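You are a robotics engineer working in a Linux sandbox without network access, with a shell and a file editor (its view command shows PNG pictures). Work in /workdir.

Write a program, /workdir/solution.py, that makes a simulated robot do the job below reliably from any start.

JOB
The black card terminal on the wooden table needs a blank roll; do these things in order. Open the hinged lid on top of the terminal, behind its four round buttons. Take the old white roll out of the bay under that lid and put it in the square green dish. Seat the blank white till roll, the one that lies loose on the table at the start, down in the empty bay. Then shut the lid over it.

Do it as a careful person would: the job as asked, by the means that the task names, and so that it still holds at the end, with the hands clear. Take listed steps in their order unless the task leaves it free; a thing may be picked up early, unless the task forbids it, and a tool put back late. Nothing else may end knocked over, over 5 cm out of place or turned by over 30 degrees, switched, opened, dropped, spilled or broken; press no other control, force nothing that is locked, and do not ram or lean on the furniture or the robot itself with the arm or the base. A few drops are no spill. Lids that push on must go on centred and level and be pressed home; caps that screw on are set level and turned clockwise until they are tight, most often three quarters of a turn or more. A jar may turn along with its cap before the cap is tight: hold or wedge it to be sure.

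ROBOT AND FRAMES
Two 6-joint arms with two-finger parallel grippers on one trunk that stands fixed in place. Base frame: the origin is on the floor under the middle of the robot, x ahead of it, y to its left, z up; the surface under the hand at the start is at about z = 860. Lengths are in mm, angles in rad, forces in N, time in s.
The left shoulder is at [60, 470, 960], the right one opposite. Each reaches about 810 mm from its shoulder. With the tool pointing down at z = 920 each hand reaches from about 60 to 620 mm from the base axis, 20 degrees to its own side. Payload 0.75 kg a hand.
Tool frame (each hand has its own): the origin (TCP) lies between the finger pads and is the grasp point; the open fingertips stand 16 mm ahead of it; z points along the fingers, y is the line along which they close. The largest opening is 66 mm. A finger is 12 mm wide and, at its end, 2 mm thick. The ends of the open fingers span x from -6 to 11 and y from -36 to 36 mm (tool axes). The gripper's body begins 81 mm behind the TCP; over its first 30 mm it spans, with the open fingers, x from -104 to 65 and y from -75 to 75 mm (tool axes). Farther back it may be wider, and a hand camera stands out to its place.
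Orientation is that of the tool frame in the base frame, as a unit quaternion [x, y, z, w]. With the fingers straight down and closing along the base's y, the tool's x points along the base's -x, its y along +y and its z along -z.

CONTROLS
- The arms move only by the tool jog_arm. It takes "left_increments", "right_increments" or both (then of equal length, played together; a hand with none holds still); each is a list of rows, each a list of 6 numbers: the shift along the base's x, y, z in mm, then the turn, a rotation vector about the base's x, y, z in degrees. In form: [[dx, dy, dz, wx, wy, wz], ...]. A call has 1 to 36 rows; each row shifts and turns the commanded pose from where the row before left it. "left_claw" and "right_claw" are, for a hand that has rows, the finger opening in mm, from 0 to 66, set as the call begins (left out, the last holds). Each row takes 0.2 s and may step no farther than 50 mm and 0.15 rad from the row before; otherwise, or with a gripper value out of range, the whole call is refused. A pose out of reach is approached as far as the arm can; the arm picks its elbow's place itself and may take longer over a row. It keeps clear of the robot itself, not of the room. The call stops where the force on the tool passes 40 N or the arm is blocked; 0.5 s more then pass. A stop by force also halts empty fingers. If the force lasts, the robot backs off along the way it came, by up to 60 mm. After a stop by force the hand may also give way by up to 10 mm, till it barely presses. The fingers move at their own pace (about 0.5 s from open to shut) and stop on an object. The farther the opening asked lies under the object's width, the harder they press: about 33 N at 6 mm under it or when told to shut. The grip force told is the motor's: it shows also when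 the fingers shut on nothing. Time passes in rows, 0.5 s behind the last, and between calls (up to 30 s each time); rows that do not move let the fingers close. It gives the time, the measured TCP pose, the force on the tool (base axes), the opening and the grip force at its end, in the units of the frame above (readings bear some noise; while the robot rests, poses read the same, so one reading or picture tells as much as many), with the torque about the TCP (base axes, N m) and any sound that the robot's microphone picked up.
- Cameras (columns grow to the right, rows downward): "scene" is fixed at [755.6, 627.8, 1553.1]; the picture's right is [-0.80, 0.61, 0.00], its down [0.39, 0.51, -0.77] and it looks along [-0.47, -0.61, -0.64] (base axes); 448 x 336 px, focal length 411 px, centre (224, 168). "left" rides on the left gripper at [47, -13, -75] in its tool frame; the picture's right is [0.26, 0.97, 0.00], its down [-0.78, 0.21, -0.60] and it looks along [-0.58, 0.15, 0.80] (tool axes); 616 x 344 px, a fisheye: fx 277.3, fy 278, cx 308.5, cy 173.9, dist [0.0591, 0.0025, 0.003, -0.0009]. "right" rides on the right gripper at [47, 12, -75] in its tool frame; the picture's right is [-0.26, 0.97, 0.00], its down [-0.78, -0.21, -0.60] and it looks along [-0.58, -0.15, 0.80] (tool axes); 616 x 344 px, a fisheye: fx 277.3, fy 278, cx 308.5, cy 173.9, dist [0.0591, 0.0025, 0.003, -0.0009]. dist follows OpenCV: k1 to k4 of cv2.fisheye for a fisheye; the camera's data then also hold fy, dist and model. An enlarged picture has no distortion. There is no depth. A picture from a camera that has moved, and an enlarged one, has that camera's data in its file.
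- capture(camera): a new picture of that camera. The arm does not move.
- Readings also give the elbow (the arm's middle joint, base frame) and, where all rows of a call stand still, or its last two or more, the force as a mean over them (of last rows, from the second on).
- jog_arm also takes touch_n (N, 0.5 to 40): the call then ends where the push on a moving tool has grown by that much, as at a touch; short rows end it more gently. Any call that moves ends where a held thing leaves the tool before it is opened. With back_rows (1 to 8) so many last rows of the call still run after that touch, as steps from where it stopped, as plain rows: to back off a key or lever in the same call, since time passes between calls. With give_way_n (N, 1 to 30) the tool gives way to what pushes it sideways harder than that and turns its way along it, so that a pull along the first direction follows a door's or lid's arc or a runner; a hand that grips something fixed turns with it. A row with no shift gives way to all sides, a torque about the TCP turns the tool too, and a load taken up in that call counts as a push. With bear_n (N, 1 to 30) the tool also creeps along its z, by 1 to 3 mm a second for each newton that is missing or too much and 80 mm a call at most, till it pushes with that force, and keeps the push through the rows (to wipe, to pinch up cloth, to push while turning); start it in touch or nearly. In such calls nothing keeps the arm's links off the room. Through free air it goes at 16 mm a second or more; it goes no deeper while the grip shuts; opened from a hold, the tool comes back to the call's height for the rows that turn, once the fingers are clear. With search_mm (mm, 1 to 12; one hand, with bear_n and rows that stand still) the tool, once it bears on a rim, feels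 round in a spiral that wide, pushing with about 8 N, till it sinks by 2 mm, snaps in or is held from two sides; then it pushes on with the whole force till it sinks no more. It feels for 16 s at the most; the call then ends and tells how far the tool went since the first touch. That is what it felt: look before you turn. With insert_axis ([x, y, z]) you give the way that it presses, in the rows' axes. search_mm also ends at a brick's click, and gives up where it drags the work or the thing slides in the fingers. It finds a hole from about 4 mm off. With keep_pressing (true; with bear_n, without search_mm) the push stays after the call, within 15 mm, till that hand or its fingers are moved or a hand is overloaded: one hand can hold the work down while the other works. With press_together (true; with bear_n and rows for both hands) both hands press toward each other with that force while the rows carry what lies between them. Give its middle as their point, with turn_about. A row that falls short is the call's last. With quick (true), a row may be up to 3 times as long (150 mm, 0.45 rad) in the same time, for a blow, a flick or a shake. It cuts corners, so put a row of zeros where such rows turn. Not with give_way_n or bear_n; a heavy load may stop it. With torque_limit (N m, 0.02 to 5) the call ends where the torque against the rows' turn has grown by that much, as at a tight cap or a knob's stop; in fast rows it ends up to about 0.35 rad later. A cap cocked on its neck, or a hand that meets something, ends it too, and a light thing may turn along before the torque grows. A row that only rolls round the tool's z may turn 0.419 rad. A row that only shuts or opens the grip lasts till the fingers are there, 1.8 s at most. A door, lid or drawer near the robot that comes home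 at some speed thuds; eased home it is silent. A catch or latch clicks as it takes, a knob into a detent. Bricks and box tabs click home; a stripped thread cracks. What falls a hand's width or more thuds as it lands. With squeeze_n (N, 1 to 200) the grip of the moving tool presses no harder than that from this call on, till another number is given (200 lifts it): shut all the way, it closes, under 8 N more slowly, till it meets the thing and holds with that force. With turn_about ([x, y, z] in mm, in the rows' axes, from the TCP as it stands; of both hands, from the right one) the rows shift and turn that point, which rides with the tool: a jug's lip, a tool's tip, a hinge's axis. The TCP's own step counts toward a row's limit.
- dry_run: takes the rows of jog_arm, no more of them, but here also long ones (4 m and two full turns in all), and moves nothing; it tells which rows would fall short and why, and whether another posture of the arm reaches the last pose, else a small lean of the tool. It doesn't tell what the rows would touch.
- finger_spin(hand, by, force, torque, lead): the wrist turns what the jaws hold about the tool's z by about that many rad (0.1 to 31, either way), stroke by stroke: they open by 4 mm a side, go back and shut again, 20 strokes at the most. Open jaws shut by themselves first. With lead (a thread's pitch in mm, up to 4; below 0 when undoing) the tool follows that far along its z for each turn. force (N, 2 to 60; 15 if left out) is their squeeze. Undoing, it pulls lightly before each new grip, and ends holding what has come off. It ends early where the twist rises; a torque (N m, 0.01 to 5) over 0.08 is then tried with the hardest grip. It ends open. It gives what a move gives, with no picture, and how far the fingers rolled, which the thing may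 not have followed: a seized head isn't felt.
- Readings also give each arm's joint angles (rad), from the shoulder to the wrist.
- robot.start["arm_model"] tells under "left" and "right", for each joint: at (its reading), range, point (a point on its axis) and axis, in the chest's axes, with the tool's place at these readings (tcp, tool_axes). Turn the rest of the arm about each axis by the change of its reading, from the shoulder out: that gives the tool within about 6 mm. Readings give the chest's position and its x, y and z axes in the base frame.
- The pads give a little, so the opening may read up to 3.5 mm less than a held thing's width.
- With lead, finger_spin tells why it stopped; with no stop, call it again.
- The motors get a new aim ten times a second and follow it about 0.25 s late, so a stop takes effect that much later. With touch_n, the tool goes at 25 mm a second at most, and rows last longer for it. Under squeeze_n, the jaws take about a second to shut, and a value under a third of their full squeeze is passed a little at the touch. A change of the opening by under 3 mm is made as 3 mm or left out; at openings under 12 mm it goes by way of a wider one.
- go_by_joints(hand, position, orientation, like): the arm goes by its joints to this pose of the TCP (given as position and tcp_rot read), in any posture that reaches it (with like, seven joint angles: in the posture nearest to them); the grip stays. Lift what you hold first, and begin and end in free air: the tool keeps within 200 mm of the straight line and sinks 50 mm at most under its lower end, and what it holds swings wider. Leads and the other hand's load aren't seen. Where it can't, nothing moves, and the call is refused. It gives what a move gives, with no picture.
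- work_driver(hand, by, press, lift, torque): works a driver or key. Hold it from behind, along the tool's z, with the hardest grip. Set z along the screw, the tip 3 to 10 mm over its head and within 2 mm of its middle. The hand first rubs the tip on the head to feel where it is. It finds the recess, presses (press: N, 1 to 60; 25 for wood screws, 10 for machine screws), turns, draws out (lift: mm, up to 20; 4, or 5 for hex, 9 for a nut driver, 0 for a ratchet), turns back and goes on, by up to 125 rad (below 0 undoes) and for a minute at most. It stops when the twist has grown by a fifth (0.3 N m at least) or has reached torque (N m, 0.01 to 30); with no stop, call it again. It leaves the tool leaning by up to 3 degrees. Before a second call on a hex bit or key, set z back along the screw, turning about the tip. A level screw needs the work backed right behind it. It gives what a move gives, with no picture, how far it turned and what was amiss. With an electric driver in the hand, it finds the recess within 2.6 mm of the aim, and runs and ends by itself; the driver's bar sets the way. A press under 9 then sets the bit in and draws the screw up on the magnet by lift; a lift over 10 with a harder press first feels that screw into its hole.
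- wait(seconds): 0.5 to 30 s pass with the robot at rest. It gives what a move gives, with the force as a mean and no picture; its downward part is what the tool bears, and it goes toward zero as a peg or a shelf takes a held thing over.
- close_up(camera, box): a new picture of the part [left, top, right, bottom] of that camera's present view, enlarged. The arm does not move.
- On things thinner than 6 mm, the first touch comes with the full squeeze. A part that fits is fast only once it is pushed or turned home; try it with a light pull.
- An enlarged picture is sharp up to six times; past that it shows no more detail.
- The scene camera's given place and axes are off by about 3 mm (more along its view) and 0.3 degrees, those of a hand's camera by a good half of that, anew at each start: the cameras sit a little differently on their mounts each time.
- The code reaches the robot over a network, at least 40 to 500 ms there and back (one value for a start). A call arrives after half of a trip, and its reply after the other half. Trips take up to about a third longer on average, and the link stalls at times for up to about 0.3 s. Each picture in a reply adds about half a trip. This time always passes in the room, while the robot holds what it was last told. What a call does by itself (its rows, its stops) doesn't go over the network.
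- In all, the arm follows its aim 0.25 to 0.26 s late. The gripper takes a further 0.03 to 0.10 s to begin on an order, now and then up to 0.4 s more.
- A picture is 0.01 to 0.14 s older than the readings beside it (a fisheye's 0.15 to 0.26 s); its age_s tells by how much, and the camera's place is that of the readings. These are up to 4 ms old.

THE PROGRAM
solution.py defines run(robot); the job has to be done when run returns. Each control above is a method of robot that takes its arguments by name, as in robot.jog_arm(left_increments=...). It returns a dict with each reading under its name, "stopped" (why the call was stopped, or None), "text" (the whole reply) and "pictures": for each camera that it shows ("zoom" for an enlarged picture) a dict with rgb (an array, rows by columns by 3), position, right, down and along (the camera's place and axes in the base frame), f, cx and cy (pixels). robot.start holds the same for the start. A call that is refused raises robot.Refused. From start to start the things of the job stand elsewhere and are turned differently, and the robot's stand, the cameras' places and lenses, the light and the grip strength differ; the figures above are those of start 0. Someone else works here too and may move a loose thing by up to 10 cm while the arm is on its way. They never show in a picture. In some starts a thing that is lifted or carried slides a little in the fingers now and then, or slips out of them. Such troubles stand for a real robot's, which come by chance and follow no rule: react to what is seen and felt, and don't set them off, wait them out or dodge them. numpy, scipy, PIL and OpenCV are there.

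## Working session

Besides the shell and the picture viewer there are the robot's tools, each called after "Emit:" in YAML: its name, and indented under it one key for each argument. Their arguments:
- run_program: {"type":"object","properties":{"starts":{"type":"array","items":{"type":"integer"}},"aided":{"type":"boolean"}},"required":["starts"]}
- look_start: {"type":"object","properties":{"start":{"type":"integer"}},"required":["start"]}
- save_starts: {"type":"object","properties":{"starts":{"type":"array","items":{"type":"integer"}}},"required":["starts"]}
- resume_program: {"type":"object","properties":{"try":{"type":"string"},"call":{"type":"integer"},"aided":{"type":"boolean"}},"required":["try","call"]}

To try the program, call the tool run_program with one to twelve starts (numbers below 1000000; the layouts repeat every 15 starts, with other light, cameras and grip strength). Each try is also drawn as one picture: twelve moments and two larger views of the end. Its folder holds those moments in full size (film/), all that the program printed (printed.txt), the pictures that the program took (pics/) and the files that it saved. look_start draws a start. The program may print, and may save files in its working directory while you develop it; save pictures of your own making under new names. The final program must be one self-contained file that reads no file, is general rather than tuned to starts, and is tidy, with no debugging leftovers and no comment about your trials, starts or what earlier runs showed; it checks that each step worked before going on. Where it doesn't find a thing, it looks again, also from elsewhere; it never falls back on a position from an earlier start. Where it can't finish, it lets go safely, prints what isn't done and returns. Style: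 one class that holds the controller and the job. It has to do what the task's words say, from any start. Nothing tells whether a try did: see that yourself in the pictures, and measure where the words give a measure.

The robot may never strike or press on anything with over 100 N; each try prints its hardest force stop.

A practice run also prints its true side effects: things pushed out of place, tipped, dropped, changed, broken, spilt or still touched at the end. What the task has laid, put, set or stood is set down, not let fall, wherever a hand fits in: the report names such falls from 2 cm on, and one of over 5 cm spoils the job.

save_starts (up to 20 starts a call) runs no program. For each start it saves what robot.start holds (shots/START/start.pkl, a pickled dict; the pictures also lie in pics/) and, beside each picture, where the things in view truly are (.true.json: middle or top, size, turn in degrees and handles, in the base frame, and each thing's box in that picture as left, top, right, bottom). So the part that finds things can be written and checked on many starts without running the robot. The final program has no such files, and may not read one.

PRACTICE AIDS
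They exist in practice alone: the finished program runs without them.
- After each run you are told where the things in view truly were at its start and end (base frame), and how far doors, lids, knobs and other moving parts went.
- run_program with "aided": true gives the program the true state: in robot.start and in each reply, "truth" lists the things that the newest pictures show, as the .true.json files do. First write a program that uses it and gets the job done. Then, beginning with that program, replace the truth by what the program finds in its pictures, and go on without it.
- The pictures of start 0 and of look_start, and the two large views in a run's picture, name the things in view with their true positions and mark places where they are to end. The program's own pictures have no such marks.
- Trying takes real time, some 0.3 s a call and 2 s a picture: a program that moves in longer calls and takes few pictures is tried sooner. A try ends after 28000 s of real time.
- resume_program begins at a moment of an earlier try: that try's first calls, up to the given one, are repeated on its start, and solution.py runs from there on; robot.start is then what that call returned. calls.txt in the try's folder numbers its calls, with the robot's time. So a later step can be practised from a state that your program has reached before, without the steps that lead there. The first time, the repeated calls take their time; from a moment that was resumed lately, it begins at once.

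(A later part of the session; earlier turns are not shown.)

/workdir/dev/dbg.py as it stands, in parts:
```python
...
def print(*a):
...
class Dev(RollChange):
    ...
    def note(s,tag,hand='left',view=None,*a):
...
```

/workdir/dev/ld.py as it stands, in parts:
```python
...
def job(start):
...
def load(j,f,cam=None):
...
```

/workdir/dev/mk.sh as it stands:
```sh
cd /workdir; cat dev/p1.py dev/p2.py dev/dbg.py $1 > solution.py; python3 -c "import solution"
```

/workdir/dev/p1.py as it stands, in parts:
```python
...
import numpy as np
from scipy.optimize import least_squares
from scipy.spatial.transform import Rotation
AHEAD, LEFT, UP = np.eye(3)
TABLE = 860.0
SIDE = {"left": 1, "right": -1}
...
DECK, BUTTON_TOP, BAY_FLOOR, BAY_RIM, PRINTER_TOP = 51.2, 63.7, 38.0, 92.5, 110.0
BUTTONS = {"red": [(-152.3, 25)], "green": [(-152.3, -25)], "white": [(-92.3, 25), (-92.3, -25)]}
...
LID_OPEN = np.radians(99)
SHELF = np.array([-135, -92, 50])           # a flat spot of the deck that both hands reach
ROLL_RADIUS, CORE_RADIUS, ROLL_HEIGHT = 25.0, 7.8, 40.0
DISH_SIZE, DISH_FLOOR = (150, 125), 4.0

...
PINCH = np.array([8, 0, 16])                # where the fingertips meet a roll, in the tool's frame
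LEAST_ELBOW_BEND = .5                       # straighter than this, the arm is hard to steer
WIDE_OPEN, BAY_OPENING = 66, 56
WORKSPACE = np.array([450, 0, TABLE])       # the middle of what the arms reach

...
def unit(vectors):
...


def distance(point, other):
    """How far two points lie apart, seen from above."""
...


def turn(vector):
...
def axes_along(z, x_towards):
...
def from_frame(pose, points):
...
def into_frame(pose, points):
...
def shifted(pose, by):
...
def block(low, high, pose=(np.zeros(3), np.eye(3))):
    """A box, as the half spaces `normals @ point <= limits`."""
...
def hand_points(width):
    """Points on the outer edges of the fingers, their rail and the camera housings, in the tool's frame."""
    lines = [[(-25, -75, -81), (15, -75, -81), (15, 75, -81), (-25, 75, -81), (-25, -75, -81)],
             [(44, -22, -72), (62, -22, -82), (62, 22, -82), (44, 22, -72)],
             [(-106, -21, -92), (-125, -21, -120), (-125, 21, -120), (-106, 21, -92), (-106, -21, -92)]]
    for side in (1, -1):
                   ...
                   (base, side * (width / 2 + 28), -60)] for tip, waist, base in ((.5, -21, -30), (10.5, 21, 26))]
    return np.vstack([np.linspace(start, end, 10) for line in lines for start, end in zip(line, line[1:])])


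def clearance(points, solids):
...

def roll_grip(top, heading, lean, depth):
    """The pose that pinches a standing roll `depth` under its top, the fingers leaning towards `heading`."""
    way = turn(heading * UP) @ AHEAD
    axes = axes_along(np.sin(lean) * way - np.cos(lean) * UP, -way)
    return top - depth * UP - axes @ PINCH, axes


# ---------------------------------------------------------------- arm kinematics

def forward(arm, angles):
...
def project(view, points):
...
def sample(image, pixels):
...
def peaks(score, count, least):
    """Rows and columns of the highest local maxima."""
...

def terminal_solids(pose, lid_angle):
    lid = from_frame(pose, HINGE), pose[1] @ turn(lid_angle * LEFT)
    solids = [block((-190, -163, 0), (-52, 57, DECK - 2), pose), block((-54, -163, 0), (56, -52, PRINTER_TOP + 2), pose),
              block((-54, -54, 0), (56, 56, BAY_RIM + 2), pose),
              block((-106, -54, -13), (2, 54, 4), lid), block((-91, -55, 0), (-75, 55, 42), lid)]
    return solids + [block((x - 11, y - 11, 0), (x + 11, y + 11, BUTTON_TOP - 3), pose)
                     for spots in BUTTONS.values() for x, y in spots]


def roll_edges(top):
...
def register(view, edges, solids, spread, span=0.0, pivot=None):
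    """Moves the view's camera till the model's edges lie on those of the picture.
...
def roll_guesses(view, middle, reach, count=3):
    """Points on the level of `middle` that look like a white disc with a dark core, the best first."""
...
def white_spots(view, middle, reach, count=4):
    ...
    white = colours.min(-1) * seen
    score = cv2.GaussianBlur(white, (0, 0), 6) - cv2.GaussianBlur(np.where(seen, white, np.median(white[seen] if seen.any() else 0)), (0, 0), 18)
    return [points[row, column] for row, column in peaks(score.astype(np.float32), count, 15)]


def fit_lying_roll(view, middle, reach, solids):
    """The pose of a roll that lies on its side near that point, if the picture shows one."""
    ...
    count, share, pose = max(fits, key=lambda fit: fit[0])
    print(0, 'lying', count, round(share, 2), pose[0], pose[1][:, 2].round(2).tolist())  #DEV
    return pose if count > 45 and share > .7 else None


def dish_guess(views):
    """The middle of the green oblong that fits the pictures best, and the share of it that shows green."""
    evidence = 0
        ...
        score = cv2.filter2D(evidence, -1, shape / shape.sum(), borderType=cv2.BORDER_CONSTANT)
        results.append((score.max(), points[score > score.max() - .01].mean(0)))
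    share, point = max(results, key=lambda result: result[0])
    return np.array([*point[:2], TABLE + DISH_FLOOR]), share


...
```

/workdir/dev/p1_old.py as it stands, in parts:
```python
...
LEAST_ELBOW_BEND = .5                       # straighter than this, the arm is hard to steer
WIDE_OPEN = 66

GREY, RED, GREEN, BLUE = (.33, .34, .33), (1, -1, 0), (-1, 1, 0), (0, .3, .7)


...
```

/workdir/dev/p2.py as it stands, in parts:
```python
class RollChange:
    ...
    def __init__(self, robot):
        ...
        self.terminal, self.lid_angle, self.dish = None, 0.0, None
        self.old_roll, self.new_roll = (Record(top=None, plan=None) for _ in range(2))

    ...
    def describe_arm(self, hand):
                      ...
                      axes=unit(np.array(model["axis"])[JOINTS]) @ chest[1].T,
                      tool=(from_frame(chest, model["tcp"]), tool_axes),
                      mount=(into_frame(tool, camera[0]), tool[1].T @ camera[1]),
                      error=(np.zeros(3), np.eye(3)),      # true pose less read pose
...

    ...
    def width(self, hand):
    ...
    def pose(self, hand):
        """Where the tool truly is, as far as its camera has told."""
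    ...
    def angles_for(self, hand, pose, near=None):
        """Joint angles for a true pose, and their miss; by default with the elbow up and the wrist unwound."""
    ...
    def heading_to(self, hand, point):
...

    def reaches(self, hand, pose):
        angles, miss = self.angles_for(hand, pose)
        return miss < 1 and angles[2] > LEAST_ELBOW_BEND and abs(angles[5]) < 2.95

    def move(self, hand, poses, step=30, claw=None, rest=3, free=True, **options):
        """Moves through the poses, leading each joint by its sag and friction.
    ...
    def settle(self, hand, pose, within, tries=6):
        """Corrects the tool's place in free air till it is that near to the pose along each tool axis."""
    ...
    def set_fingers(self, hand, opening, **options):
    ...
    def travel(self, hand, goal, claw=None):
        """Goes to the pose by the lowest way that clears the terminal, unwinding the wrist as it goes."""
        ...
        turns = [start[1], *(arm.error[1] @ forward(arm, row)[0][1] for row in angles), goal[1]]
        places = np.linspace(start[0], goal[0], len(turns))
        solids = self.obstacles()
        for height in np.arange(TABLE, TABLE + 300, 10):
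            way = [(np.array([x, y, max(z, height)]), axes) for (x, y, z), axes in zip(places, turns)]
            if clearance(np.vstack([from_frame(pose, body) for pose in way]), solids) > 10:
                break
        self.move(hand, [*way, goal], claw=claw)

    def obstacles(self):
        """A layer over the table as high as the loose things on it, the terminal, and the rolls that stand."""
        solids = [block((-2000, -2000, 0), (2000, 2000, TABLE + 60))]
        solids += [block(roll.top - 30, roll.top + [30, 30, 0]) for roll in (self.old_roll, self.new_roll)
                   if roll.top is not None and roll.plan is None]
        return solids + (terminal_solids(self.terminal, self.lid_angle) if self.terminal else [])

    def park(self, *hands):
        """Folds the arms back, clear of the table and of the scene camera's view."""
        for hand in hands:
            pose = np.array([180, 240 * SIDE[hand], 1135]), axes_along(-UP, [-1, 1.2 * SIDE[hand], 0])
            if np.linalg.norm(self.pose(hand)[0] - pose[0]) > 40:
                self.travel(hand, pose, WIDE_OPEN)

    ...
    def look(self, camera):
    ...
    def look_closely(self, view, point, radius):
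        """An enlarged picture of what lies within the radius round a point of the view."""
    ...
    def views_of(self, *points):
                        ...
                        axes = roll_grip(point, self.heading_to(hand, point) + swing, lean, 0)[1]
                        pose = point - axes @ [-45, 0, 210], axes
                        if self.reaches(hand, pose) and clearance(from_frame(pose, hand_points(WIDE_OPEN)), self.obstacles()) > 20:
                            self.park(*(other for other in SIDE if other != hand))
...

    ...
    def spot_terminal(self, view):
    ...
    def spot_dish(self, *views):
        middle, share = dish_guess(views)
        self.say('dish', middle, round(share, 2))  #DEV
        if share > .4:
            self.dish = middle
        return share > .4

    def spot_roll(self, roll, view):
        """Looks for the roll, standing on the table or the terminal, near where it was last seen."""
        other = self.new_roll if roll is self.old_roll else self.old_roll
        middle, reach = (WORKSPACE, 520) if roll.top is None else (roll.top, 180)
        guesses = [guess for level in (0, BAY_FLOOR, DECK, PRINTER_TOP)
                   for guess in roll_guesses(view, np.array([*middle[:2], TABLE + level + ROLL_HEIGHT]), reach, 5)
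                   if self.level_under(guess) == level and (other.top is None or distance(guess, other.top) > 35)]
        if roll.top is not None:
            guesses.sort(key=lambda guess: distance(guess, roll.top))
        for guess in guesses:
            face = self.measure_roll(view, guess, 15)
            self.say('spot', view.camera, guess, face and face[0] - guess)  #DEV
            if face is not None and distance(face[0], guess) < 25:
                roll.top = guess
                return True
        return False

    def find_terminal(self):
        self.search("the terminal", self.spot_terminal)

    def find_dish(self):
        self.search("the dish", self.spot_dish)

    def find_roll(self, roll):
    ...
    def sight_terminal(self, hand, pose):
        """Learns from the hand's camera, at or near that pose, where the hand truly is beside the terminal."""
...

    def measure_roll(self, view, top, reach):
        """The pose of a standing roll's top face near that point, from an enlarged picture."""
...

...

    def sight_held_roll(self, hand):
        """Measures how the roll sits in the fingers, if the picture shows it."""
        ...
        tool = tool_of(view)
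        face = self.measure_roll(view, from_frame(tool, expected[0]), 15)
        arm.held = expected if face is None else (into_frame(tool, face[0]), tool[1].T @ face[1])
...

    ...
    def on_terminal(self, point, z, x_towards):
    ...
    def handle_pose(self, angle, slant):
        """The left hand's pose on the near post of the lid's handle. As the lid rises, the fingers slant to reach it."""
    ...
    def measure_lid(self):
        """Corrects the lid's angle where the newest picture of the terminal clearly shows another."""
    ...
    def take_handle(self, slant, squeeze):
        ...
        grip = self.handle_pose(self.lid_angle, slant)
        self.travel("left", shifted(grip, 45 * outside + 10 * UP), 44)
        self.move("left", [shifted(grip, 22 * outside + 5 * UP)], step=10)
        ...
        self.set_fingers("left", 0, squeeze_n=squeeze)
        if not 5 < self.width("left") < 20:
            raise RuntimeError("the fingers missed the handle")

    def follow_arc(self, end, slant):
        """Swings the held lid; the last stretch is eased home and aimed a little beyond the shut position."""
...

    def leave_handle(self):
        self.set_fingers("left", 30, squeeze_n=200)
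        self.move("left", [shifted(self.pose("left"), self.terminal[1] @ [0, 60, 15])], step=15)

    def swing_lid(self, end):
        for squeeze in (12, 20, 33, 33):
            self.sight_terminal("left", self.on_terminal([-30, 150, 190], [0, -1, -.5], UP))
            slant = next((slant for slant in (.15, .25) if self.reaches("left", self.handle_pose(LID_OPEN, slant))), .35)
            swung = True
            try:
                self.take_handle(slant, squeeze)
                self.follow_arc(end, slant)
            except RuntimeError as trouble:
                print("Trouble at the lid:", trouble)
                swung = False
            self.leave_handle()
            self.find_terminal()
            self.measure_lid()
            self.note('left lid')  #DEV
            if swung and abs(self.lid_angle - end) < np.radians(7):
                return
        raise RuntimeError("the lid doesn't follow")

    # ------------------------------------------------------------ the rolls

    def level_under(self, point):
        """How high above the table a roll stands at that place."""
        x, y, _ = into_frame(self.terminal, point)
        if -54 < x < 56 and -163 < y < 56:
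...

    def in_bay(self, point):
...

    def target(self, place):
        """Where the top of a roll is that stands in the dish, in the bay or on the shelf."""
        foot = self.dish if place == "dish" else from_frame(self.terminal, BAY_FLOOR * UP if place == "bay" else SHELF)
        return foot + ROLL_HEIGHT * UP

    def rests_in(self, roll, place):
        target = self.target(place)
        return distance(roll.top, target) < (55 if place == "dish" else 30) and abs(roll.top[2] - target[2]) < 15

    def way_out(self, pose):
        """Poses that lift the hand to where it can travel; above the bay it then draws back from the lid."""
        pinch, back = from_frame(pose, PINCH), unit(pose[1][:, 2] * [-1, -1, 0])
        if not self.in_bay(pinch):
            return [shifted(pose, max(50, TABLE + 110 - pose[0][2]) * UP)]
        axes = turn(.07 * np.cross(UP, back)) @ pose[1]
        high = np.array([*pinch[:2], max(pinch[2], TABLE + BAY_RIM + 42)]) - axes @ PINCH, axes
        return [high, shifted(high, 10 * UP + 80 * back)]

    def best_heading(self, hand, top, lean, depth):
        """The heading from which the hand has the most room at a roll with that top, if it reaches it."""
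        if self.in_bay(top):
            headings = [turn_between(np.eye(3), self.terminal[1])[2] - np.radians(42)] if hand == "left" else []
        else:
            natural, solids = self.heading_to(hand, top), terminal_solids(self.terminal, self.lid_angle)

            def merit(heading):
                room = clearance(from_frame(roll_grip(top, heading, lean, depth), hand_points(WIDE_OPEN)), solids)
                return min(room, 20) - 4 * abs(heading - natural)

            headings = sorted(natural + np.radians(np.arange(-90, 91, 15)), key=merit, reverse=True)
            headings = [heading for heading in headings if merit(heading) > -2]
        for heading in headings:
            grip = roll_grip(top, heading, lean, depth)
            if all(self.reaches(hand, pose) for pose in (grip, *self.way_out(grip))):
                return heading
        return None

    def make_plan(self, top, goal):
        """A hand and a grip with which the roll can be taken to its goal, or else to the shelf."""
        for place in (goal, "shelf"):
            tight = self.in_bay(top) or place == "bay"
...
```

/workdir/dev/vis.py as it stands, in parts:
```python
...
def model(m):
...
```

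```bash
cd /workdir; python3 - <<'E'
s=open('dev/p1.py').read()
def rep(a,b):
    global s
    assert s.count(a)==1,(s.count(a),a)
    s=s.replace(a,b)
rep('''    solids = [block((-190, -163, 0), (-52, 57, DECK - 2), pose), block((-54, -163, 0), (56, -52, PRINTER_TOP + 2), pose),
              block((-54, -54, 0), (56, 56, BAY_RIM + 2), pose),
              block((-106, -54, -13), (2, 54, 4), lid), block((-91, -55, 0), (-75, 55, 42), lid)]
    return solids + [block((x - 11, y - 11, 0), (x + 11, y + 11, BUTTON_TOP - 3), pose)
                     for spots in BUTTONS.values() for x, y in spots]
''','''    areas = [(-190, -52, -163, 57, DECK - 2), (-54, 56, -163, -53, PRINTER_TOP), (-54, 56, -54, 56, BAY_FLOOR),
             (-54, -45, -54, 56, BAY_RIM), (45, 56, -54, 56, BAY_RIM),
             (-54, 56, -54, -46, BAY_RIM), (-54, 56, 46, 56, BAY_RIM),
             *((x - 11, x + 11, y - 11, y + 11, BUTTON_TOP - 3) for spots in BUTTONS.values() for x, y in spots)]
    return [block((-106, -54, -13), (2, 54, 4), lid), block((-91, -55, 0), (-75, 55, 42), lid),
            *(block((x0, y0, 0), (x1, y1, height), pose) for x0, x1, y0, y1, height in areas)]
''')
rep("np.linspace(start, end, 10) for line","np.linspace(start, end, 16) for line")
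rep('''    score = cv2.GaussianBlur(white, (0, 0), 6) - cv2.GaussianBlur(np.where(seen, white, np.median(white[seen] if seen.any() else 0)), (0, 0), 18)
''','''    around = cv2.GaussianBlur(white, (0, 0), 18) / (cv2.GaussianBlur(seen.astype(np.float32), (0, 0), 18) + .01)
    score = cv2.GaussianBlur(white, (0, 0), 6) - around
''')
rep("peaks(score.astype(np.float32), count, 15)","peaks(score, count, 15)")
rep('''    print(0, 'lying', count, round(share, 2), pose[0], pose[1][:, 2].round(2).tolist())  #DEV
    return pose if count > 45 and share > .7 else None
''','''    facing = axes_along(pose[1][:, 2], unit(eye - pose[0]) + UP)
    side = from_frame((pose[0], facing), [(23, y, z) for y in (-9, 0, 9) for z in np.linspace(-15, 15, 7)])
    white = sample(view.image, project(view, side)).min(-1)
    print(0, 'lying', count, round(share, 2), round(white.min() / white.max(), 2), pose[0], pose[1][:, 2].round(2).tolist())  #DEV
    return pose if count > 40 and share > .65 and white.min() > .6 * white.max() else None
''')
rep('''    """The middle of the green oblong that fits the pictures best, and the share of it that shows green."""''','''    """The pose of the green oblong that fits the pictures best, and the share of it that shows green."""''')
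rep('''        results.append((score.max(), points[score > score.max() - .01].mean(0)))
    share, point = max(results, key=lambda result: result[0])
    return np.array([*point[:2], TABLE + DISH_FLOOR]), share
''','''        results.append((score.max(), points[score > score.max() - .01].mean(0), yaw))
    share, point, yaw = max(results, key=lambda result: result[0])
    return (np.array([*point[:2], TABLE]), turn(np.radians(yaw) * UP)), share
''')
rep("DISH_SIZE, DISH_FLOOR = (150, 125), 4.0","DISH_SIZE, DISH_FLOOR = np.array([150, 125, 35]), 4.0")
rep('''def roll_grip(top, heading, lean, depth):
    """The pose that pinches a standing roll `depth` under its top, the fingers leaning towards `heading`."""
''','''def roll_grip(top, heading, lean, depth):
    """The pose that pinches a roll `depth` under its top, the fingers leaning towards `heading`."""
''')
rep('''# ---------------------------------------------------------------- arm kinematics
''','''def stand_off(grip):
    """The pose from which the hand's camera first looks at a roll that is to be gripped."""
    return from_frame(grip, [18, 0, -88]), grip[1]


def ways_to_hold(axis, tight):
    """Grips on a roll with that axis; `up` is the end that is then turned up, if the roll is to stand."""
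    depth = 11 if tight else 17
    if axis[2] > UPRIGHT:
        for lean in np.radians(np.arange(12, 43, 3)):
            yield Record(headings=AROUND, lean=lean, end_lean=lean, depth=depth, span=2 * ROLL_RADIUS, up=UP)
        return
    for up in (axis, -axis):
        heading, tilt = np.arctan2(up[1], up[0]), np.arccos(up[2])
        for lean in np.radians(np.arange(-45, 56, 5)):
            for turned, end_lean in ((0, lean + tilt), (np.pi, lean - tilt)):
                if -.8 < end_lean < 1:
                    yield Record(headings=[heading + turned], lean=lean, end_lean=end_lean, depth=27,
                                 span=2 * ROLL_RADIUS, up=up)
        if abs(up[2]) < .35:
            for lean in np.radians(np.arange(0, 43, 6)):
                yield Record(headings=heading + np.radians([80, 90, 100]), lean=lean, end_lean=lean, depth=depth,
                             span=ROLL_HEIGHT, up=None)


# ---------------------------------------------------------------- arm kinematics
''')
rep('''WIDE_OPEN, BAY_OPENING = 66, 56
''','''WIDE_OPEN = 66
AROUND = np.radians(np.arange(-180, 180, 6))
UPRIGHT = np.cos(np.radians(12))            # the least upward part of a standing roll's axis
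''')
open('dev/p1.py','w').write(s)

s=open('dev/p2.py').read()
rep("(Record(top=None, plan=None) for _ in range(2))","(Record(top=None, axis=UP, plan=None) for _ in range(2))")
rep('''                      tool=(from_frame(chest, model["tcp"]), tool_axes),
''','''                      tool=(from_frame(chest, model["tcp"]), tool_axes),
''')
rep('''    def reaches(self, hand, pose):
        angles, miss = self.angles_for(hand, pose)
        return miss < 1 and angles[2] > LEAST_ELBOW_BEND and abs(angles[5]) < 2.95
''','''    def elbow_bend(self, hand, pose):
        """How far the elbow is bent at that pose; 0 where the arm doesn't reach it with ease."""
        arm = self.arms[hand]
        shoulder, elbow, _, wrist = arm.points[1:5]
        span = np.linalg.norm(elbow - shoulder) + np.linalg.norm(wrist - elbow)
        if np.linalg.norm(from_frame(pose, into_frame(arm.tool, wrist)) - shoulder) > span + 15:
            return 0
        angles, miss = self.angles_for(hand, pose)
        return angles[2] if miss < 1 and angles[2] > LEAST_ELBOW_BEND and abs(angles[5]) < 2.95 else 0
''')
s=s.replace("self.reaches(","self.elbow_bend(")
i=s.index("        places = np.linspace(start[0], goal[0], len(turns))"); k=s.index("    def park(")
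s=s[:i]+'''        places = np.linspace(start[0], goal[0], len(turns))
        solids = [block((-2000, -2000, 0), (2000, 2000, TABLE + 45)), *self.obstacles()]
        for place, axes in zip(places, turns):
            while clearance(from_frame((place, axes), body), solids) < 10:
                place[2] += 3
        heights = maximum_filter1d(places[:, 2], 3)
        places[:, 2] = np.minimum(np.maximum.accumulate(heights), np.maximum.accumulate(heights[::-1])[::-1])
        self.move(hand, [*zip(places, turns), goal], claw=claw)

    def obstacles(self, beside=None):
        """The table and the things on it, but for the loose ones at the point `beside`."""
        solids = [block((-2000, -2000, 0), (2000, 2000, TABLE))]
        if self.terminal is not None:
            solids += terminal_solids(self.terminal, self.lid_angle)
        if self.dish is not None and (beside is None or distance(beside, self.dish[0]) > 65):
            solids.append(block(DISH_SIZE * [-.5, -.5, 0], DISH_SIZE * [.5, .5, 1], self.dish))
        return solids + [block(roll.top - 28, roll.top + [28, 28, 0]) for roll in (self.old_roll, self.new_roll)
                         if roll.top is not None and roll.plan is None
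                         and (beside is None or distance(beside, roll.top) > 45)]

'''+s[k:]
rep("pose = point - axes @ [-45, 0, 210], axes","pose = point - axes @ [-75, 0, 200], axes")
rep('''        middle, share = dish_guess(views)
        self.say('dish', middle, round(share, 2))  #DEV
        if share > .4:
            self.dish = middle
''','''        pose, share = dish_guess(views)
        self.say('dish', pose[0], round(share, 2))  #DEV
        if share > .4:
            self.dish = pose
''')
i=s.index("    def spot_roll("); k=s.index("    def find_terminal(")
s=s[:i]+'''    def spot_roll(self, roll, view):
        """Looks for the roll on the table and on the terminal, near where it was last seen."""
        other = self.new_roll if roll is self.old_roll else self.old_roll
        middle, reach = (WORKSPACE, 520) if roll.top is None else (roll.top, 180)
        for guesser, height, measure in ((roll_guesses, ROLL_HEIGHT, self.measure_standing_roll),
                                         (white_spots, ROLL_RADIUS, self.measure_lying_roll)):
            guesses = [guess for level in (0, BAY_FLOOR, DECK, PRINTER_TOP)
                       for guess in guesser(view, np.array([*middle[:2], TABLE + level + height]), reach, 5)
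                       if self.level_under(guess) == level and (other.top is None or distance(guess, other.top) > 35)]
            if roll.top is not None:
                guesses.sort(key=lambda guess: distance(guess, roll.top))
            for guess in guesses[:5]:
                found = measure(view, guess, 18)
                self.say('spot', view.camera, height, guess, found and (found[0] - guess, found[1][:, 2].round(2).tolist()))  #DEV
                if found is not None and np.linalg.norm(found[0] - guess) < 35:
                    roll.top, roll.axis = np.array([*found[0][:2], guess[2]]), found[1][:, 2]
                    if height == ROLL_RADIUS:
                        roll.top[2] += ROLL_HEIGHT / 2
                    return True
        return False

'''+s[k:]
i=s.index("    def measure_roll("); k=s.index("    def sight_held_roll(")
s=s[:i]+'''    def measure_standing_roll(self, view, top, reach):
        """The pose of a standing roll's top face near that point, from an enlarged picture."""
        view = self.look_closely(view, top, reach + 30)
        for guess in roll_guesses(view, top, reach + 20, 2):
            spread = np.repeat([5, .04 if view.camera in SIDE else .005], 3)
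            fitted, count, share = register(view, roll_edges(guess), [], spread, pivot=guess)
            face = from_frame(view.pose, into_frame(fitted.pose, guess)), view.pose[1] @ fitted.pose[1].T
            if count > 40 and share > .6 and face[1][2, 2] > UPRIGHT:
                return face
        return None

    def measure_lying_roll(self, view, middle, reach):
        """The pose of a toppled roll's middle near that point, from an enlarged picture."""
        solids = terminal_solids(self.terminal, self.lid_angle)[:-4]
        found = fit_lying_roll(self.look_closely(view, middle, reach + 40), middle, reach, solids)
        return found and (found[0], found[1] * np.copysign(1, found[1][2, 2]))

    def sight_roll(self, hand, roll, reach):
        """Measures from close by where the roll is, and gives how far that lies from where it was thought to be."""
        arm, position, view = self.arms[hand], self.pose(hand)[0], self.look(hand)
        if roll.axis[2] > UPRIGHT:
            found = self.measure_standing_roll(view, roll.top, reach)
        else:
            found = self.measure_lying_roll(view, roll.top - ROLL_HEIGHT / 2 * UP, min(reach, 30))
        if found is None or abs(found[1][:, 2] @ roll.axis) < .94:
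            raise RuntimeError("the roll isn't where it was")
        before, roll.top = roll.top, found[0] + ROLL_HEIGHT / 2 * UP
        if roll.axis[2] > UPRIGHT:
            level = turn(np.cross(found[1][:, 2], UP))      # that the top is level tells how the hand truly leans
            arm.error, roll.top = (arm.error[0], level @ arm.error[1]), position + level @ (found[0] - position)
        self.say('roll', hand, roll.top - before, found[1][:, 2].round(2).tolist())  #DEV
        return distance(before, roll.top)

'''+s[k:]
rep("face = self.measure_roll(view, from_frame(tool, expected[0]), 15)","face = self.measure_standing_roll(view, from_frame(tool, expected[0]), 15)")
rep('self.travel("left", shifted(grip, 45 * outside + 10 * UP), 44)','self.travel("left", shifted(grip, 45 * outside + 10 * UP), 40)')
rep('''        if not 5 < self.width("left") < 20:''','''        self.say('handle width', self.width('left'))  #DEV
        if not 5 < self.width("left") < 30:''')
i=s.index("    def leave_handle("); k=s.index("    # ------------------------------------------------------------ the rolls")
s=s[:i]+'''    def leave_handle(self):
        if np.linalg.norm(self.pose("left")[0] - self.handle_pose(self.lid_angle, 0)[0]) < 50:
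            self.set_fingers("left", 30, squeeze_n=200)
            self.move("left", [shifted(self.pose("left"), self.terminal[1] @ [0, 60, 15])], step=15)

    def swing_lid(self, end):
        """Swings the lid by its handle and looks whether it has followed; if not, takes it again, more firmly."""
        swung = False
        for squeeze in (14, 20, 33, 33, 33):
            try:
                self.leave_handle()
                self.find_terminal()
                self.measure_lid()
                self.note('lid state')  #DEV
                if swung and abs(self.lid_angle - end) < np.radians(8):
                    return
                swung = False
                self.sight_terminal("left", self.on_terminal([-30, 150, 190], [0, -1, -.5], UP))
                slant = next((slant for slant in (.15, .25)
                              if self.elbow_bend("left", self.handle_pose(LID_OPEN, slant))), .35)
                self.take_handle(slant, squeeze)
                self.follow_arc(end, slant)
                swung = True
            except RuntimeError as trouble:
                print("Trouble at the lid:", trouble)
        raise RuntimeError("the lid doesn't follow")

'''+s[k:]
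i=s.index("    def target(")
s=s[:i]+'''    def target(self, place):
        """Where the top of a roll is that stands in the dish, in the bay or on the shelf."""
        if place == "dish":
            return self.dish[0] + (DISH_FLOOR + ROLL_HEIGHT) * UP
        return from_frame(self.terminal, BAY_FLOOR * UP if place == "bay" else SHELF) + ROLL_HEIGHT * UP

    def rests_in(self, roll, place):
        if place == "dish":
            return (np.abs(into_frame(self.dish, roll.top)[:2]) < DISH_SIZE[:2] / 2 - 10).all()
        return distance(roll.top, self.target(place)) < 32 and roll.axis[2] > UPRIGHT

    def holds_roll(self, hand):
        return ROLL_HEIGHT - 5 < self.width(hand) < 2 * ROLL_RADIUS + 4

    def opening(self, plan, top):
        """How far the fingers open round the roll: in the bay only a little."""
        return plan.span + 6 if self.in_bay(top) else WIDE_OPEN

    def way_out(self, pose):
        """Poses that lift the hand to where it can travel; above the bay it then draws back from the lid."""
        pinch = from_frame(pose, PINCH)
        if not self.in_bay(pinch):
            return [shifted(pose, max(45, TABLE + 90 - pinch[2]) * UP)]
        high = shifted(pose, max(0, TABLE + BAY_RIM + 42 - pinch[2]) * UP)
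        return [high, shifted(high, self.terminal[1] @ [-35, 25, 0])]

    def best_heading(self, hand, top, plan, lean, headings):
        """Of the headings that the hand reaches at a roll with that top, the merit of the best, and that heading."""
        natural = self.heading_to(hand, top) + np.pi * (lean < 0)
        body, solids, rated = hand_points(self.opening(plan, top)), self.obstacles(top), []
        for heading in headings:
            grip = roll_grip(top, heading, lean, plan.depth)
            poses = [grip, stand_off(grip), *self.way_out(grip)]
            room = clearance(np.vstack([from_frame(pose, body) for pose in poses]), solids)
            rated.append((min(room, 12) + 2 * np.cos(heading - natural) - 2, heading, poses))
        for merit, heading, poses in sorted(rated, key=lambda item: -item[0])[:25]:
            if merit > -9 and self.elbow_bend(hand, poses[0]):
                bend = min(self.elbow_bend(hand, pose) for pose in poses)
                if bend:
                    return merit + 4 * min(bend - 1, 0), heading
        return -np.inf, None

    def make_plan(self, roll, goal):
        """The best hand and grip to take the roll to its goal, or else to the shelf, where it can be taken anew."""
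        standing = roll.axis[2] > UPRIGHT
        for place in [goal] * int(standing or goal == "dish") + ["shelf"]:
            plans = []
            for hand in SIDE:
                for plan in ways_to_hold(roll.axis, self.in_bay(roll.top) or place == "bay"):
                    taking, plan.heading = self.best_heading(hand, roll.top, plan, plan.lean, plan.headings)
                    if plan.heading is not None:
                        setting, heading = self.best_heading(hand, self.target(place), plan, plan.end_lean, AROUND)
                        plan.hand, plan.place, plan.error = hand, place, None
                        plan.merit = min(taking, setting) + .1 * (taking + setting) - abs(plan.lean) - 6 * (plan.up is None)
                        plans += [plan] * (heading is not None)
            if plans:
                plan = max(plans, key=lambda plan: plan.merit)
                self.say('plan', plan.hand, place, np.degrees([plan.lean, plan.end_lean, plan.heading]), plan.span, round(plan.merit, 1))  #DEV
                return plan
        raise RuntimeError("no hand reaches the roll")

    def sight_deck(self, hand):
        """Sights the terminal with the hand turned as for work in the bay, drawn back to where it sees the deck."""
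        side = SIDE[hand]
        axes = roll_grip(UP, np.radians(-42 * side), np.radians(25), 0)[1]
        self.sight_terminal(hand, (from_frame(self.terminal, [-170, 25 * side - 30, 165]), self.terminal[1] @ axes))

    def lower(self, hand, pose, slack, **options):
        """Sinks to the pose, and makes sure that nothing held the hand up by more than the slack."""
        sag = self.arms[hand].sag
        self.move(hand, [pose], **options)
        if self.pose(hand)[0][2] - pose[0][2] > slack:
            self.arms[hand].sag = sag
            raise RuntimeError("something is in the way")

    def close_in(self, roll, plan):
        """Brings the open fingers round the roll, by sight and in stages, and gives the pose of the grip."""
        hand = plan.hand

        def grip_at(height):
            grip = roll_grip(roll.top, plan.heading, plan.lean, plan.depth)
            return shifted(grip, height * (UP if plan.up is UP else -grip[1][:, 2]))

        for _ in range(3):
            self.travel(hand, stand_off(grip_at(0)), min(self.opening(plan, roll.top) + 6, WIDE_OPEN))
            if self.sight_roll(hand, roll, 100) < 20:
                break
            plan.heading = self.best_heading(hand, roll.top, plan, plan.lean, plan.headings)[1]
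            if plan.heading is None:
                raise RuntimeError("the roll has been moved out of reach")
        clear = plan.depth + (4 if plan.up is UP else 12)
        for height in (clear + 26, clear + 4):
            self.move(hand, [grip_at(height)], step=12)
            if self.sight_roll(hand, roll, 40) > 15:
                raise RuntimeError("the roll has been moved")
        self.move(hand, [grip_at(clear)], step=5)
        self.say('above', into_frame(grip_at(clear), self.pose(hand)[0]), into_frame(self.terminal, roll.top))  #DEV
        self.settle(hand, grip_at(clear), (4, 2, 5))
        if self.in_bay(roll.top):
            self.lower(hand, grip_at(5), 9, step=5)
            self.set_fingers(hand, self.opening(plan, roll.top))
        self.lower(hand, grip_at(0), 9, step=5)
        self.settle(hand, grip_at(0), (3, 3, 2), 2)
        self.say('down', self.pose(hand)[0] - grip_at(0)[0], self.reading[hand + '_force'])  #DEV
        return grip_at(0)

    def pick(self, roll, plan):
        hand, arm = plan.hand, self.arms[plan.hand]
        self.sight_deck(hand)
        plan.error = arm.error
        plan.origin = self.close_in(roll, plan)
        self.set_fingers(hand, 0)
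        if not self.holds_roll(hand):
            raise RuntimeError("the fingers missed the roll")
        tool, middle = self.pose(hand), roll.top - ROLL_HEIGHT / 2 * UP
        up, rise = (UP, ROLL_HEIGHT - ROLL_RADIUS) if plan.up is None else (plan.up, ROLL_HEIGHT / 2)
        arm.held = into_frame(tool, middle + rise * up) * [1, 0, 1], tool[1].T @ axes_along(up, tool[1][:, 1])
        roll.plan = plan
        self.move(hand, self.way_out(plan.origin), step=12)
        self.note('lifted', hand)  #DEV

    def grip_over(self, plan):
        """The pose in which the held roll rests at the plan's place."""
        top, held = self.target(plan.place), self.arms[plan.hand].held
        heading = self.best_heading(plan.hand, top, plan, plan.end_lean, AROUND)[1]
        if heading is None:
            plan.place = "shelf"
            raise RuntimeError("the hand doesn't reach the roll's place")
        axes = roll_grip(top, heading, plan.end_lean, plan.depth)[1]
        axes = turn(np.cross(axes @ held[1][:, 2], UP)) @ axes
        return top - axes @ held[0], axes

    def put(self, roll):
        """Sets the held roll down at its place; the dish is looked at again from above it."""
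        plan = roll.plan
        hand = plan.hand
        self.arms[hand].error = plan.error
        for _ in range(3):
            expected = self.target(plan.place)
            self.travel(hand, self.way_out(self.grip_over(plan))[-1])
            if plan.place == "dish":
                self.spot_dish(self.look("scene"), self.look(hand))
            if distance(self.target(plan.place), expected) < 20:
                break
        if plan.up is UP:
            self.sight_held_roll(hand)
        grip = self.grip_over(plan)
        self.move(hand, self.way_out(grip)[::-1], step=12)
        for height, step in ((40, 10), (17, 8), (6, 5)):
            self.lower(hand, shifted(grip, height * UP), 9, step=step)
        self.lower(hand, shifted(grip, -5 * UP), 17, step=4, free=False)
        self.say('set', self.pose(hand)[0] - grip[0], self.reading[hand + '_force'])  #DEV
        self.note('set', hand)  #DEV
        self.release(roll)

    def release(self, roll):
        hand, plan = roll.plan.hand, roll.plan
        self.forget_grip(roll)
        self.set_fingers(hand, self.opening(plan, roll.top))
        self.move(hand, self.way_out(self.pose(hand)), step=8)
        self.park(hand)

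    def forget_grip(self, roll):
        """Notes where the roll left the hand."""
        hand = roll.plan.hand
        roll.top = from_frame(self.pose(hand), self.arms[hand].held[0])
        roll.plan = self.arms[hand].held = None

    def withdraw(self, roll):
        """Lifts the hands clear where trouble has left them low, with the roll if it is still held."""
        if roll.plan is not None and not self.holds_roll(roll.plan.hand):
            self.forget_grip(roll)
        for hand, arm in self.arms.items():
            pinch = from_frame(self.pose(hand), PINCH)
            if pinch[2] < TABLE + self.level_under(pinch) + 75:
                if arm.held is None and self.width(hand) > 5:
                    self.set_fingers(hand, min(max(self.width(hand) + 4, 2 * ROLL_RADIUS + 6), WIDE_OPEN))
                self.move(hand, self.way_out(self.pose(hand)), step=10)

    def bring(self, roll, place):
        """Takes the roll to the dish or the bay, till a fresh look shows it there."""
        troubles = 0
        for _ in range(14):
            try:
                self.withdraw(roll)
                if roll.plan is None:
                    self.find_terminal()
                    self.find_dish()
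                    self.find_roll(roll)
                    if self.rests_in(roll, place):
                        return
                    self.pick(roll, self.make_plan(roll, place))
                else:
                    self.spot_terminal(self.look("scene"))
                self.put(roll)
            except RuntimeError as trouble:
                print("Trouble with the roll:", trouble)
                troubles += 1
                if troubles > 7:
                    break
        raise RuntimeError("the roll doesn't get into the " + place)

    # ------------------------------------------------------------ the job

    def open_lid(self):
        self.find_terminal()
        self.find_dish()
        self.find_roll(self.new_roll)
        self.swing_lid(LID_OPEN)
        self.old_roll.top = self.target("bay")

    def give_up(self):
        """Puts a held roll back where it was taken from, and takes the hands away."""
        try:
            if self.terminal is not None:
                self.leave_handle()
                for roll in (self.old_roll, self.new_roll):
                    self.withdraw(roll)
                    if roll.plan is not None:
                        way = self.way_out(roll.plan.origin)[::-1]
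                        self.travel(roll.plan.hand, way[0])
                        self.move(roll.plan.hand, [*way, roll.plan.origin], step=6, free=False)
                        self.release(roll)
            self.park(*SIDE)
        except (RuntimeError, self.robot.Refused) as trouble:
            print("The hands could not be taken clear:", trouble)

    def run(self):
        steps = [("open the lid", self.open_lid),
                 ("put the old roll in the dish", lambda: self.bring(self.old_roll, "dish")),
                 ("seat the blank roll", lambda: self.bring(self.new_roll, "bay")),
                 ("shut the lid", lambda: self.swing_lid(0)),
                 ("see that the old roll is still in the dish", lambda: self.bring(self.old_roll, "dish"))]
        try:
            while steps:
                steps[0][1]()
                steps.pop(0)
            print("Done: the old roll is in the dish, the blank one is in the bay, and the lid is shut.")
        except (RuntimeError, self.robot.Refused) as trouble:
            self.give_up()
            print(f"Stopped: {trouble}. Not done: {'; '.join(name for name, _ in steps)}.")
'''
open('dev/p2.py','w').write(s)
s=open('dev/p1.py').read()
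rep("from scipy.optimize","from scipy.ndimage import maximum_filter1d\nfrom scipy.optimize")
open('dev/p1.py','w').write(s)
E
sh dev/mk.sh; cat > dev/e9.py <<'E'
from ld import *
class Q(Dev):
    def say(s,*a): print('    ',*a,end='')
for st in (2,0,1,4,8,10):
    j=job(st); j.__class__=Q
    T={t['name']:t for t in json.load(open(f'/workdir/shots/{st}/pics/000_scene.true.json'))['things']}
    c=T['card terminal']['centre']; j.terminal=np.array([c[0]+72.5,c[1]+55,860]),np.eye(3); j.lid_angle=np.radians(97)
    j.dish=np.array([*T['foam dish']['centre'][:2],860]),turn(np.radians(T['foam dish']['yaw'])*UP)
    print(st)
    for top,goal in ((j.target('bay'),'dish'),(j.target('bay')+[6,6,0],'dish'),(np.array(T['till roll']['centre'])+[0,0,20],'bay'),(j.target('shelf'),'bay')):
        t=time.time(); j.new_roll.top=top
        try: p=j.make_plan(j.new_roll,goal); print(np.degrees(j.best_heading(p.hand,j.target(p.place),p,p.end_lean,AROUND)[1]).round(),round(time.time()-t,1))
        except RuntimeError as e: print(e)
E
cd dev; python3 e9.py
```

```text
2
     plan left dish [15. 15. -6.] 50.0 2.1-18.0 2.4
     plan left dish [24. 24.  6.] 50.0 -0.5-18.0 2.4
     plan left bay [ 27.  27. -66.] 50.0 -0.3-6.0 3.6
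     plan left bay [ 15.  15. -54.] 50.0 2.1-6.0 3.8
0
     plan left dish [18. 18. -6.] 50.0 0.2-24.0 3.3
     plan left dish [24. 24.  6.] 50.0 -2.0-24.0 3.8
     plan right shelf [12. 12. 36.] 50.0 14.254.0 5.2
     plan left bay [ 18.  18. -60.] 50.0 0.2-6.0 4.2
1
     plan left dish [ 24.  24. -42.] 50.0 -1.5-36.0 5.0
     plan left dish [ 33.  33. -42.] 50.0 -3.4-36.0 5.3
     plan right bay [33. 33. 30.] 50.0 -7.666.0 4.1
     plan left bay [ 24.  24. -60.] 50.0 -1.6-42.0 6.0
4
     plan left dish [ 39.  39. -48.] 50.0 -3.9-36.0 5.5
     plan left dish [ 42.  42. -48.] 50.0 -3.7-36.0 4.9
     plan right bay [42. 42. 24.] 50.0 -3.00.0 4.6
     plan right bay [42. 42. 48.] 50.0 -3.00.0 5.7
8
     plan left dish [ 24.  24. -42.] 50.0 -1.8-24.0 3.1
     plan left dish [ 42.  42. -48.] 50.0 -3.7-24.0 3.3
     plan right shelf [21. 21. 36.] 50.0 14.054.0 4.5
     plan left bay [ 24.  24. -54.] 50.0 -1.8-42.0 4.2
10
     plan left dish [ 42.  42. -36.] 50.0 -4.0-24.0 3.4
     plan left dish [ 42.  42. -48.] 50.0 -3.7-24.0 3.4
     plan right shelf [12. 12. 24.] 50.0 14.248.0 5.3
     plan left bay [ 42.  42. -54.] 50.0 -4.0-36.0 4.8
```

```bash
cd /workdir; python3 - <<'E'
s=open('dev/p1.py').read()
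def rep(a,b):
    global s
    assert s.count(a)==1,(s.count(a),a)
    s=s.replace(a,b)
rep('''def terminal_solids(pose, lid_angle):
''','''def terminal_solids(pose, lid_angle, wall=10):
    """The terminal as boxes, the buttons last. Thicker walls of the bay tell better how deep a finger would cut in."""
''')
rep('''             (-54, -45, -54, 56, BAY_RIM), (45, 56, -54, 56, BAY_RIM),
             (-54, 56, -54, -46, BAY_RIM), (-54, 56, 46, 56, BAY_RIM),
''','''             (-45 - wall, -45, -54, 56, BAY_RIM), (45, 45 + wall, -54, 56, BAY_RIM),
             (-54, 56, -46 - wall, -46, BAY_RIM), (-54, 56, 46, 46 + wall, BAY_RIM),
''')
rep('''             [(-106, -21, -92), (-125, -21, -120), (-125, 21, -120), (-106, 21, -92), (-106, -21, -92)]]''',
'''             [(-25, -21, -92), (-106, -21, -92), (-125, -21, -120), (-125, 21, -120), (-106, 21, -92), (-25, 21, -92)]]''')
open('dev/p1.py','w').write(s)
s=open('dev/p2.py').read()
rep('''            solids += terminal_solids(self.terminal, self.lid_angle)
''','''            solids += terminal_solids(self.terminal, self.lid_angle, 40 if beside is not None and self.in_bay(beside) else 10)
''')
open('dev/p2.py','w').write(s)
E
sh dev/mk.sh; cd dev; python3 e9.py; cat > e10.py <<'E'
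from ld import *
T=(np.array([0,0,860.]),np.eye(3)); sol=terminal_solids(T,np.radians(97),40)
for w,d in ((56,11),(48,11)):
  print(w,d,list(range(-66,49,6)))
  for lean in range(12,43,3):
    print(lean,' '.join('%4.0f'%clearance(from_frame(roll_grip(np.array([0,0,938.]),np.radians(h),np.radians(lean),d),hand_points(w)),sol) for h in range(-66,49,6)))
E
python3 e10.py
```

```text
2
     plan left dish [ 24.  24. -42.] 50.0 0.1-18.0 2.3
     plan left dish [27. 27. 12.] 50.0 -1.5-18.0 2.4
     plan left bay [ 27.  27. -66.] 50.0 -0.3-6.0 3.6
     plan left bay [ 24.  24. -54.] 50.0 0.1-42.0 3.4
0
     plan left dish [ 24.  24. -42.] 50.0 -0.0-24.0 2.9
     plan left dish [33. 33.  6.] 50.0 -2.2-24.0 3.1
     plan right shelf [12. 12. 36.] 50.0 14.254.0 4.8
     plan left bay [ 24.  24. -60.] 50.0 -0.0-42.0 3.9
1
     plan left dish [ 24.  24. -42.] 50.0 -1.6-36.0 4.8
     plan left dish [ 30.  30. -48.] 50.0 -4.4-36.0 5.1
     plan right bay [33. 33. 30.] 50.0 -7.666.0 4.0
     plan left bay [ 24.  24. -60.] 50.0 -1.7-42.0 5.7
4
     plan left dish [ 33.  33. -42.] 50.0 -4.8-36.0 5.5
     plan left dish [ 39.  39. -60.] 50.0 -6.3-36.0 4.8
     plan right bay [42. 42. 24.] 50.0 -3.00.0 4.4
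     plan right bay [42. 42. 48.] 50.0 -3.00.0 5.6
8
     plan left dish [ 24.  24. -42.] 50.0 -1.8-24.0 2.9
     plan left dish [33. 33.  6.] 50.0 -3.8-24.0 3.0
     plan right shelf [21. 21. 36.] 50.0 14.054.0 4.2
     plan left bay [ 24.  24. -54.] 50.0 -1.9-42.0 3.9
10
     plan left dish [ 33.  33. -42.] 50.0 -4.7-24.0 3.1
     plan left dish [ 33.  33. -48.] 50.0 -6.5-24.0 3.2
     plan right shelf [12. 12. 24.] 50.0 14.248.0 4.7
     plan left bay [ 33.  33. -54.] 50.0 -4.7-42.0 4.2
56 11 [-66, -60, -54, -48, -42, -36, -30, -24, -18, -12, -6, 0, 6, 12, 18, 24, 30, 36, 42, 48]
12   -8   -7   -8   -8   -8   -8   -7   -6   -8   -7   -8   -7   -8   -7   -8   -6   -7   -8   -8   -8
15   -7   -8   -8   -8   -8   -7   -8   -8   -8   -8   -8   -6   -8   -8   -8   -8   -8   -7   -8   -8
18   -8   -8   -8   -8   -7   -8   -7   -7   -7   -8   -7   -8   -7   -8   -7   -7   -7   -8   -7   -8
21   -8   -8   -7   -4   -5   -5   -5   -5   -5   -5   -5   -5   -5   -5   -5   -5   -5   -5   -5   -4
24   -8   -7   -5   -2   -1   -1   -2   -2   -2   -1   -0   -1   -2   -4   -4   -5   -5   -5   -4   -4
27   -8   -6   -3   -2   -2   -2   -2   -2   -2   -2   -0   -1   -3   -5   -5   -6   -6   -6   -5   -5
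30   -7   -4   -3   -3   -3   -3   -3   -3   -3   -2   -1   -1   -4   -6   -7   -7   -7   -7   -7   -7
33   -6   -4   -4   -4   -3   -4   -4   -4   -4   -2   -2   -2   -5   -6   -8   -9   -9   -9   -9   -9
36   -5   -5   -5   -5   -4   -5   -5   -5   -4   -3   -3   -2   -6   -8   -9  -11  -11  -11  -11  -11
39   -6   -7   -6   -6   -5   -5   -6   -5   -5   -5   -3   -2   -6   -9  -11  -11  -12  -13  -13  -12
42   -7   -7   -7   -6   -6   -6   -6   -6   -6   -5   -4   -2   -7  -10  -12  -13  -13  -14  -14  -13
48 11 [-66, -60, -54, -48, -42, -36, -30, -24, -18, -12, -6, 0, 6, 12, 18, 24, 30, 36, 42, 48]
12   -8   -8   -8   -8   -7   -8   -7   -6   -8   -7   -8   -7   -8   -7   -8   -6   -7   -8   -7   -8
15   -8   -8   -8   -8   -8   -7   -8   -8   -8   -8   -8   -6   -8   -8   -8   -8   -8   -7   -8   -8
18   -8   -8   -6   -8   -7   -8   -7   -7   -7   -8   -7   -8   -7   -8   -7   -7   -7   -8   -7   -8
21   -7   -7   -6   -3   -5   -5   -5   -5   -5   -5   -5   -5   -5   -5   -5   -5   -5   -5   -5   -3
24   -8   -5   -2   -0   -1   -1   -2   -2   -2   -1   -0   -1   -0   -1   -3   -4   -4   -4   -4   -2
27   -6   -4   -1    0    1    0    0    0    1    1    2    3   -1   -3   -3   -5   -5   -5   -5   -4
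30   -4   -2   -1   -1   -0   -0   -1   -0   -0   -0    2    2   -1   -4   -4   -5   -6   -7   -6   -5
33   -2   -2   -2   -2   -2   -2   -2   -2   -2   -1    1    2   -2   -4   -6   -6   -7   -8   -8   -7
36   -3   -3   -3   -3   -3   -3   -3   -3   -3   -1   -1    2   -2   -5   -7   -9   -9   -9   -9   -9
39   -5   -5   -5   -5   -5   -5   -5   -4   -3   -2   -1    1   -3   -6   -9  -10  -11  -11  -11  -11
42   -6   -6   -6   -6   -6   -6   -6   -5   -4   -4   -2    0   -4   -7  -10  -11  -13  -13  -13  -13
```

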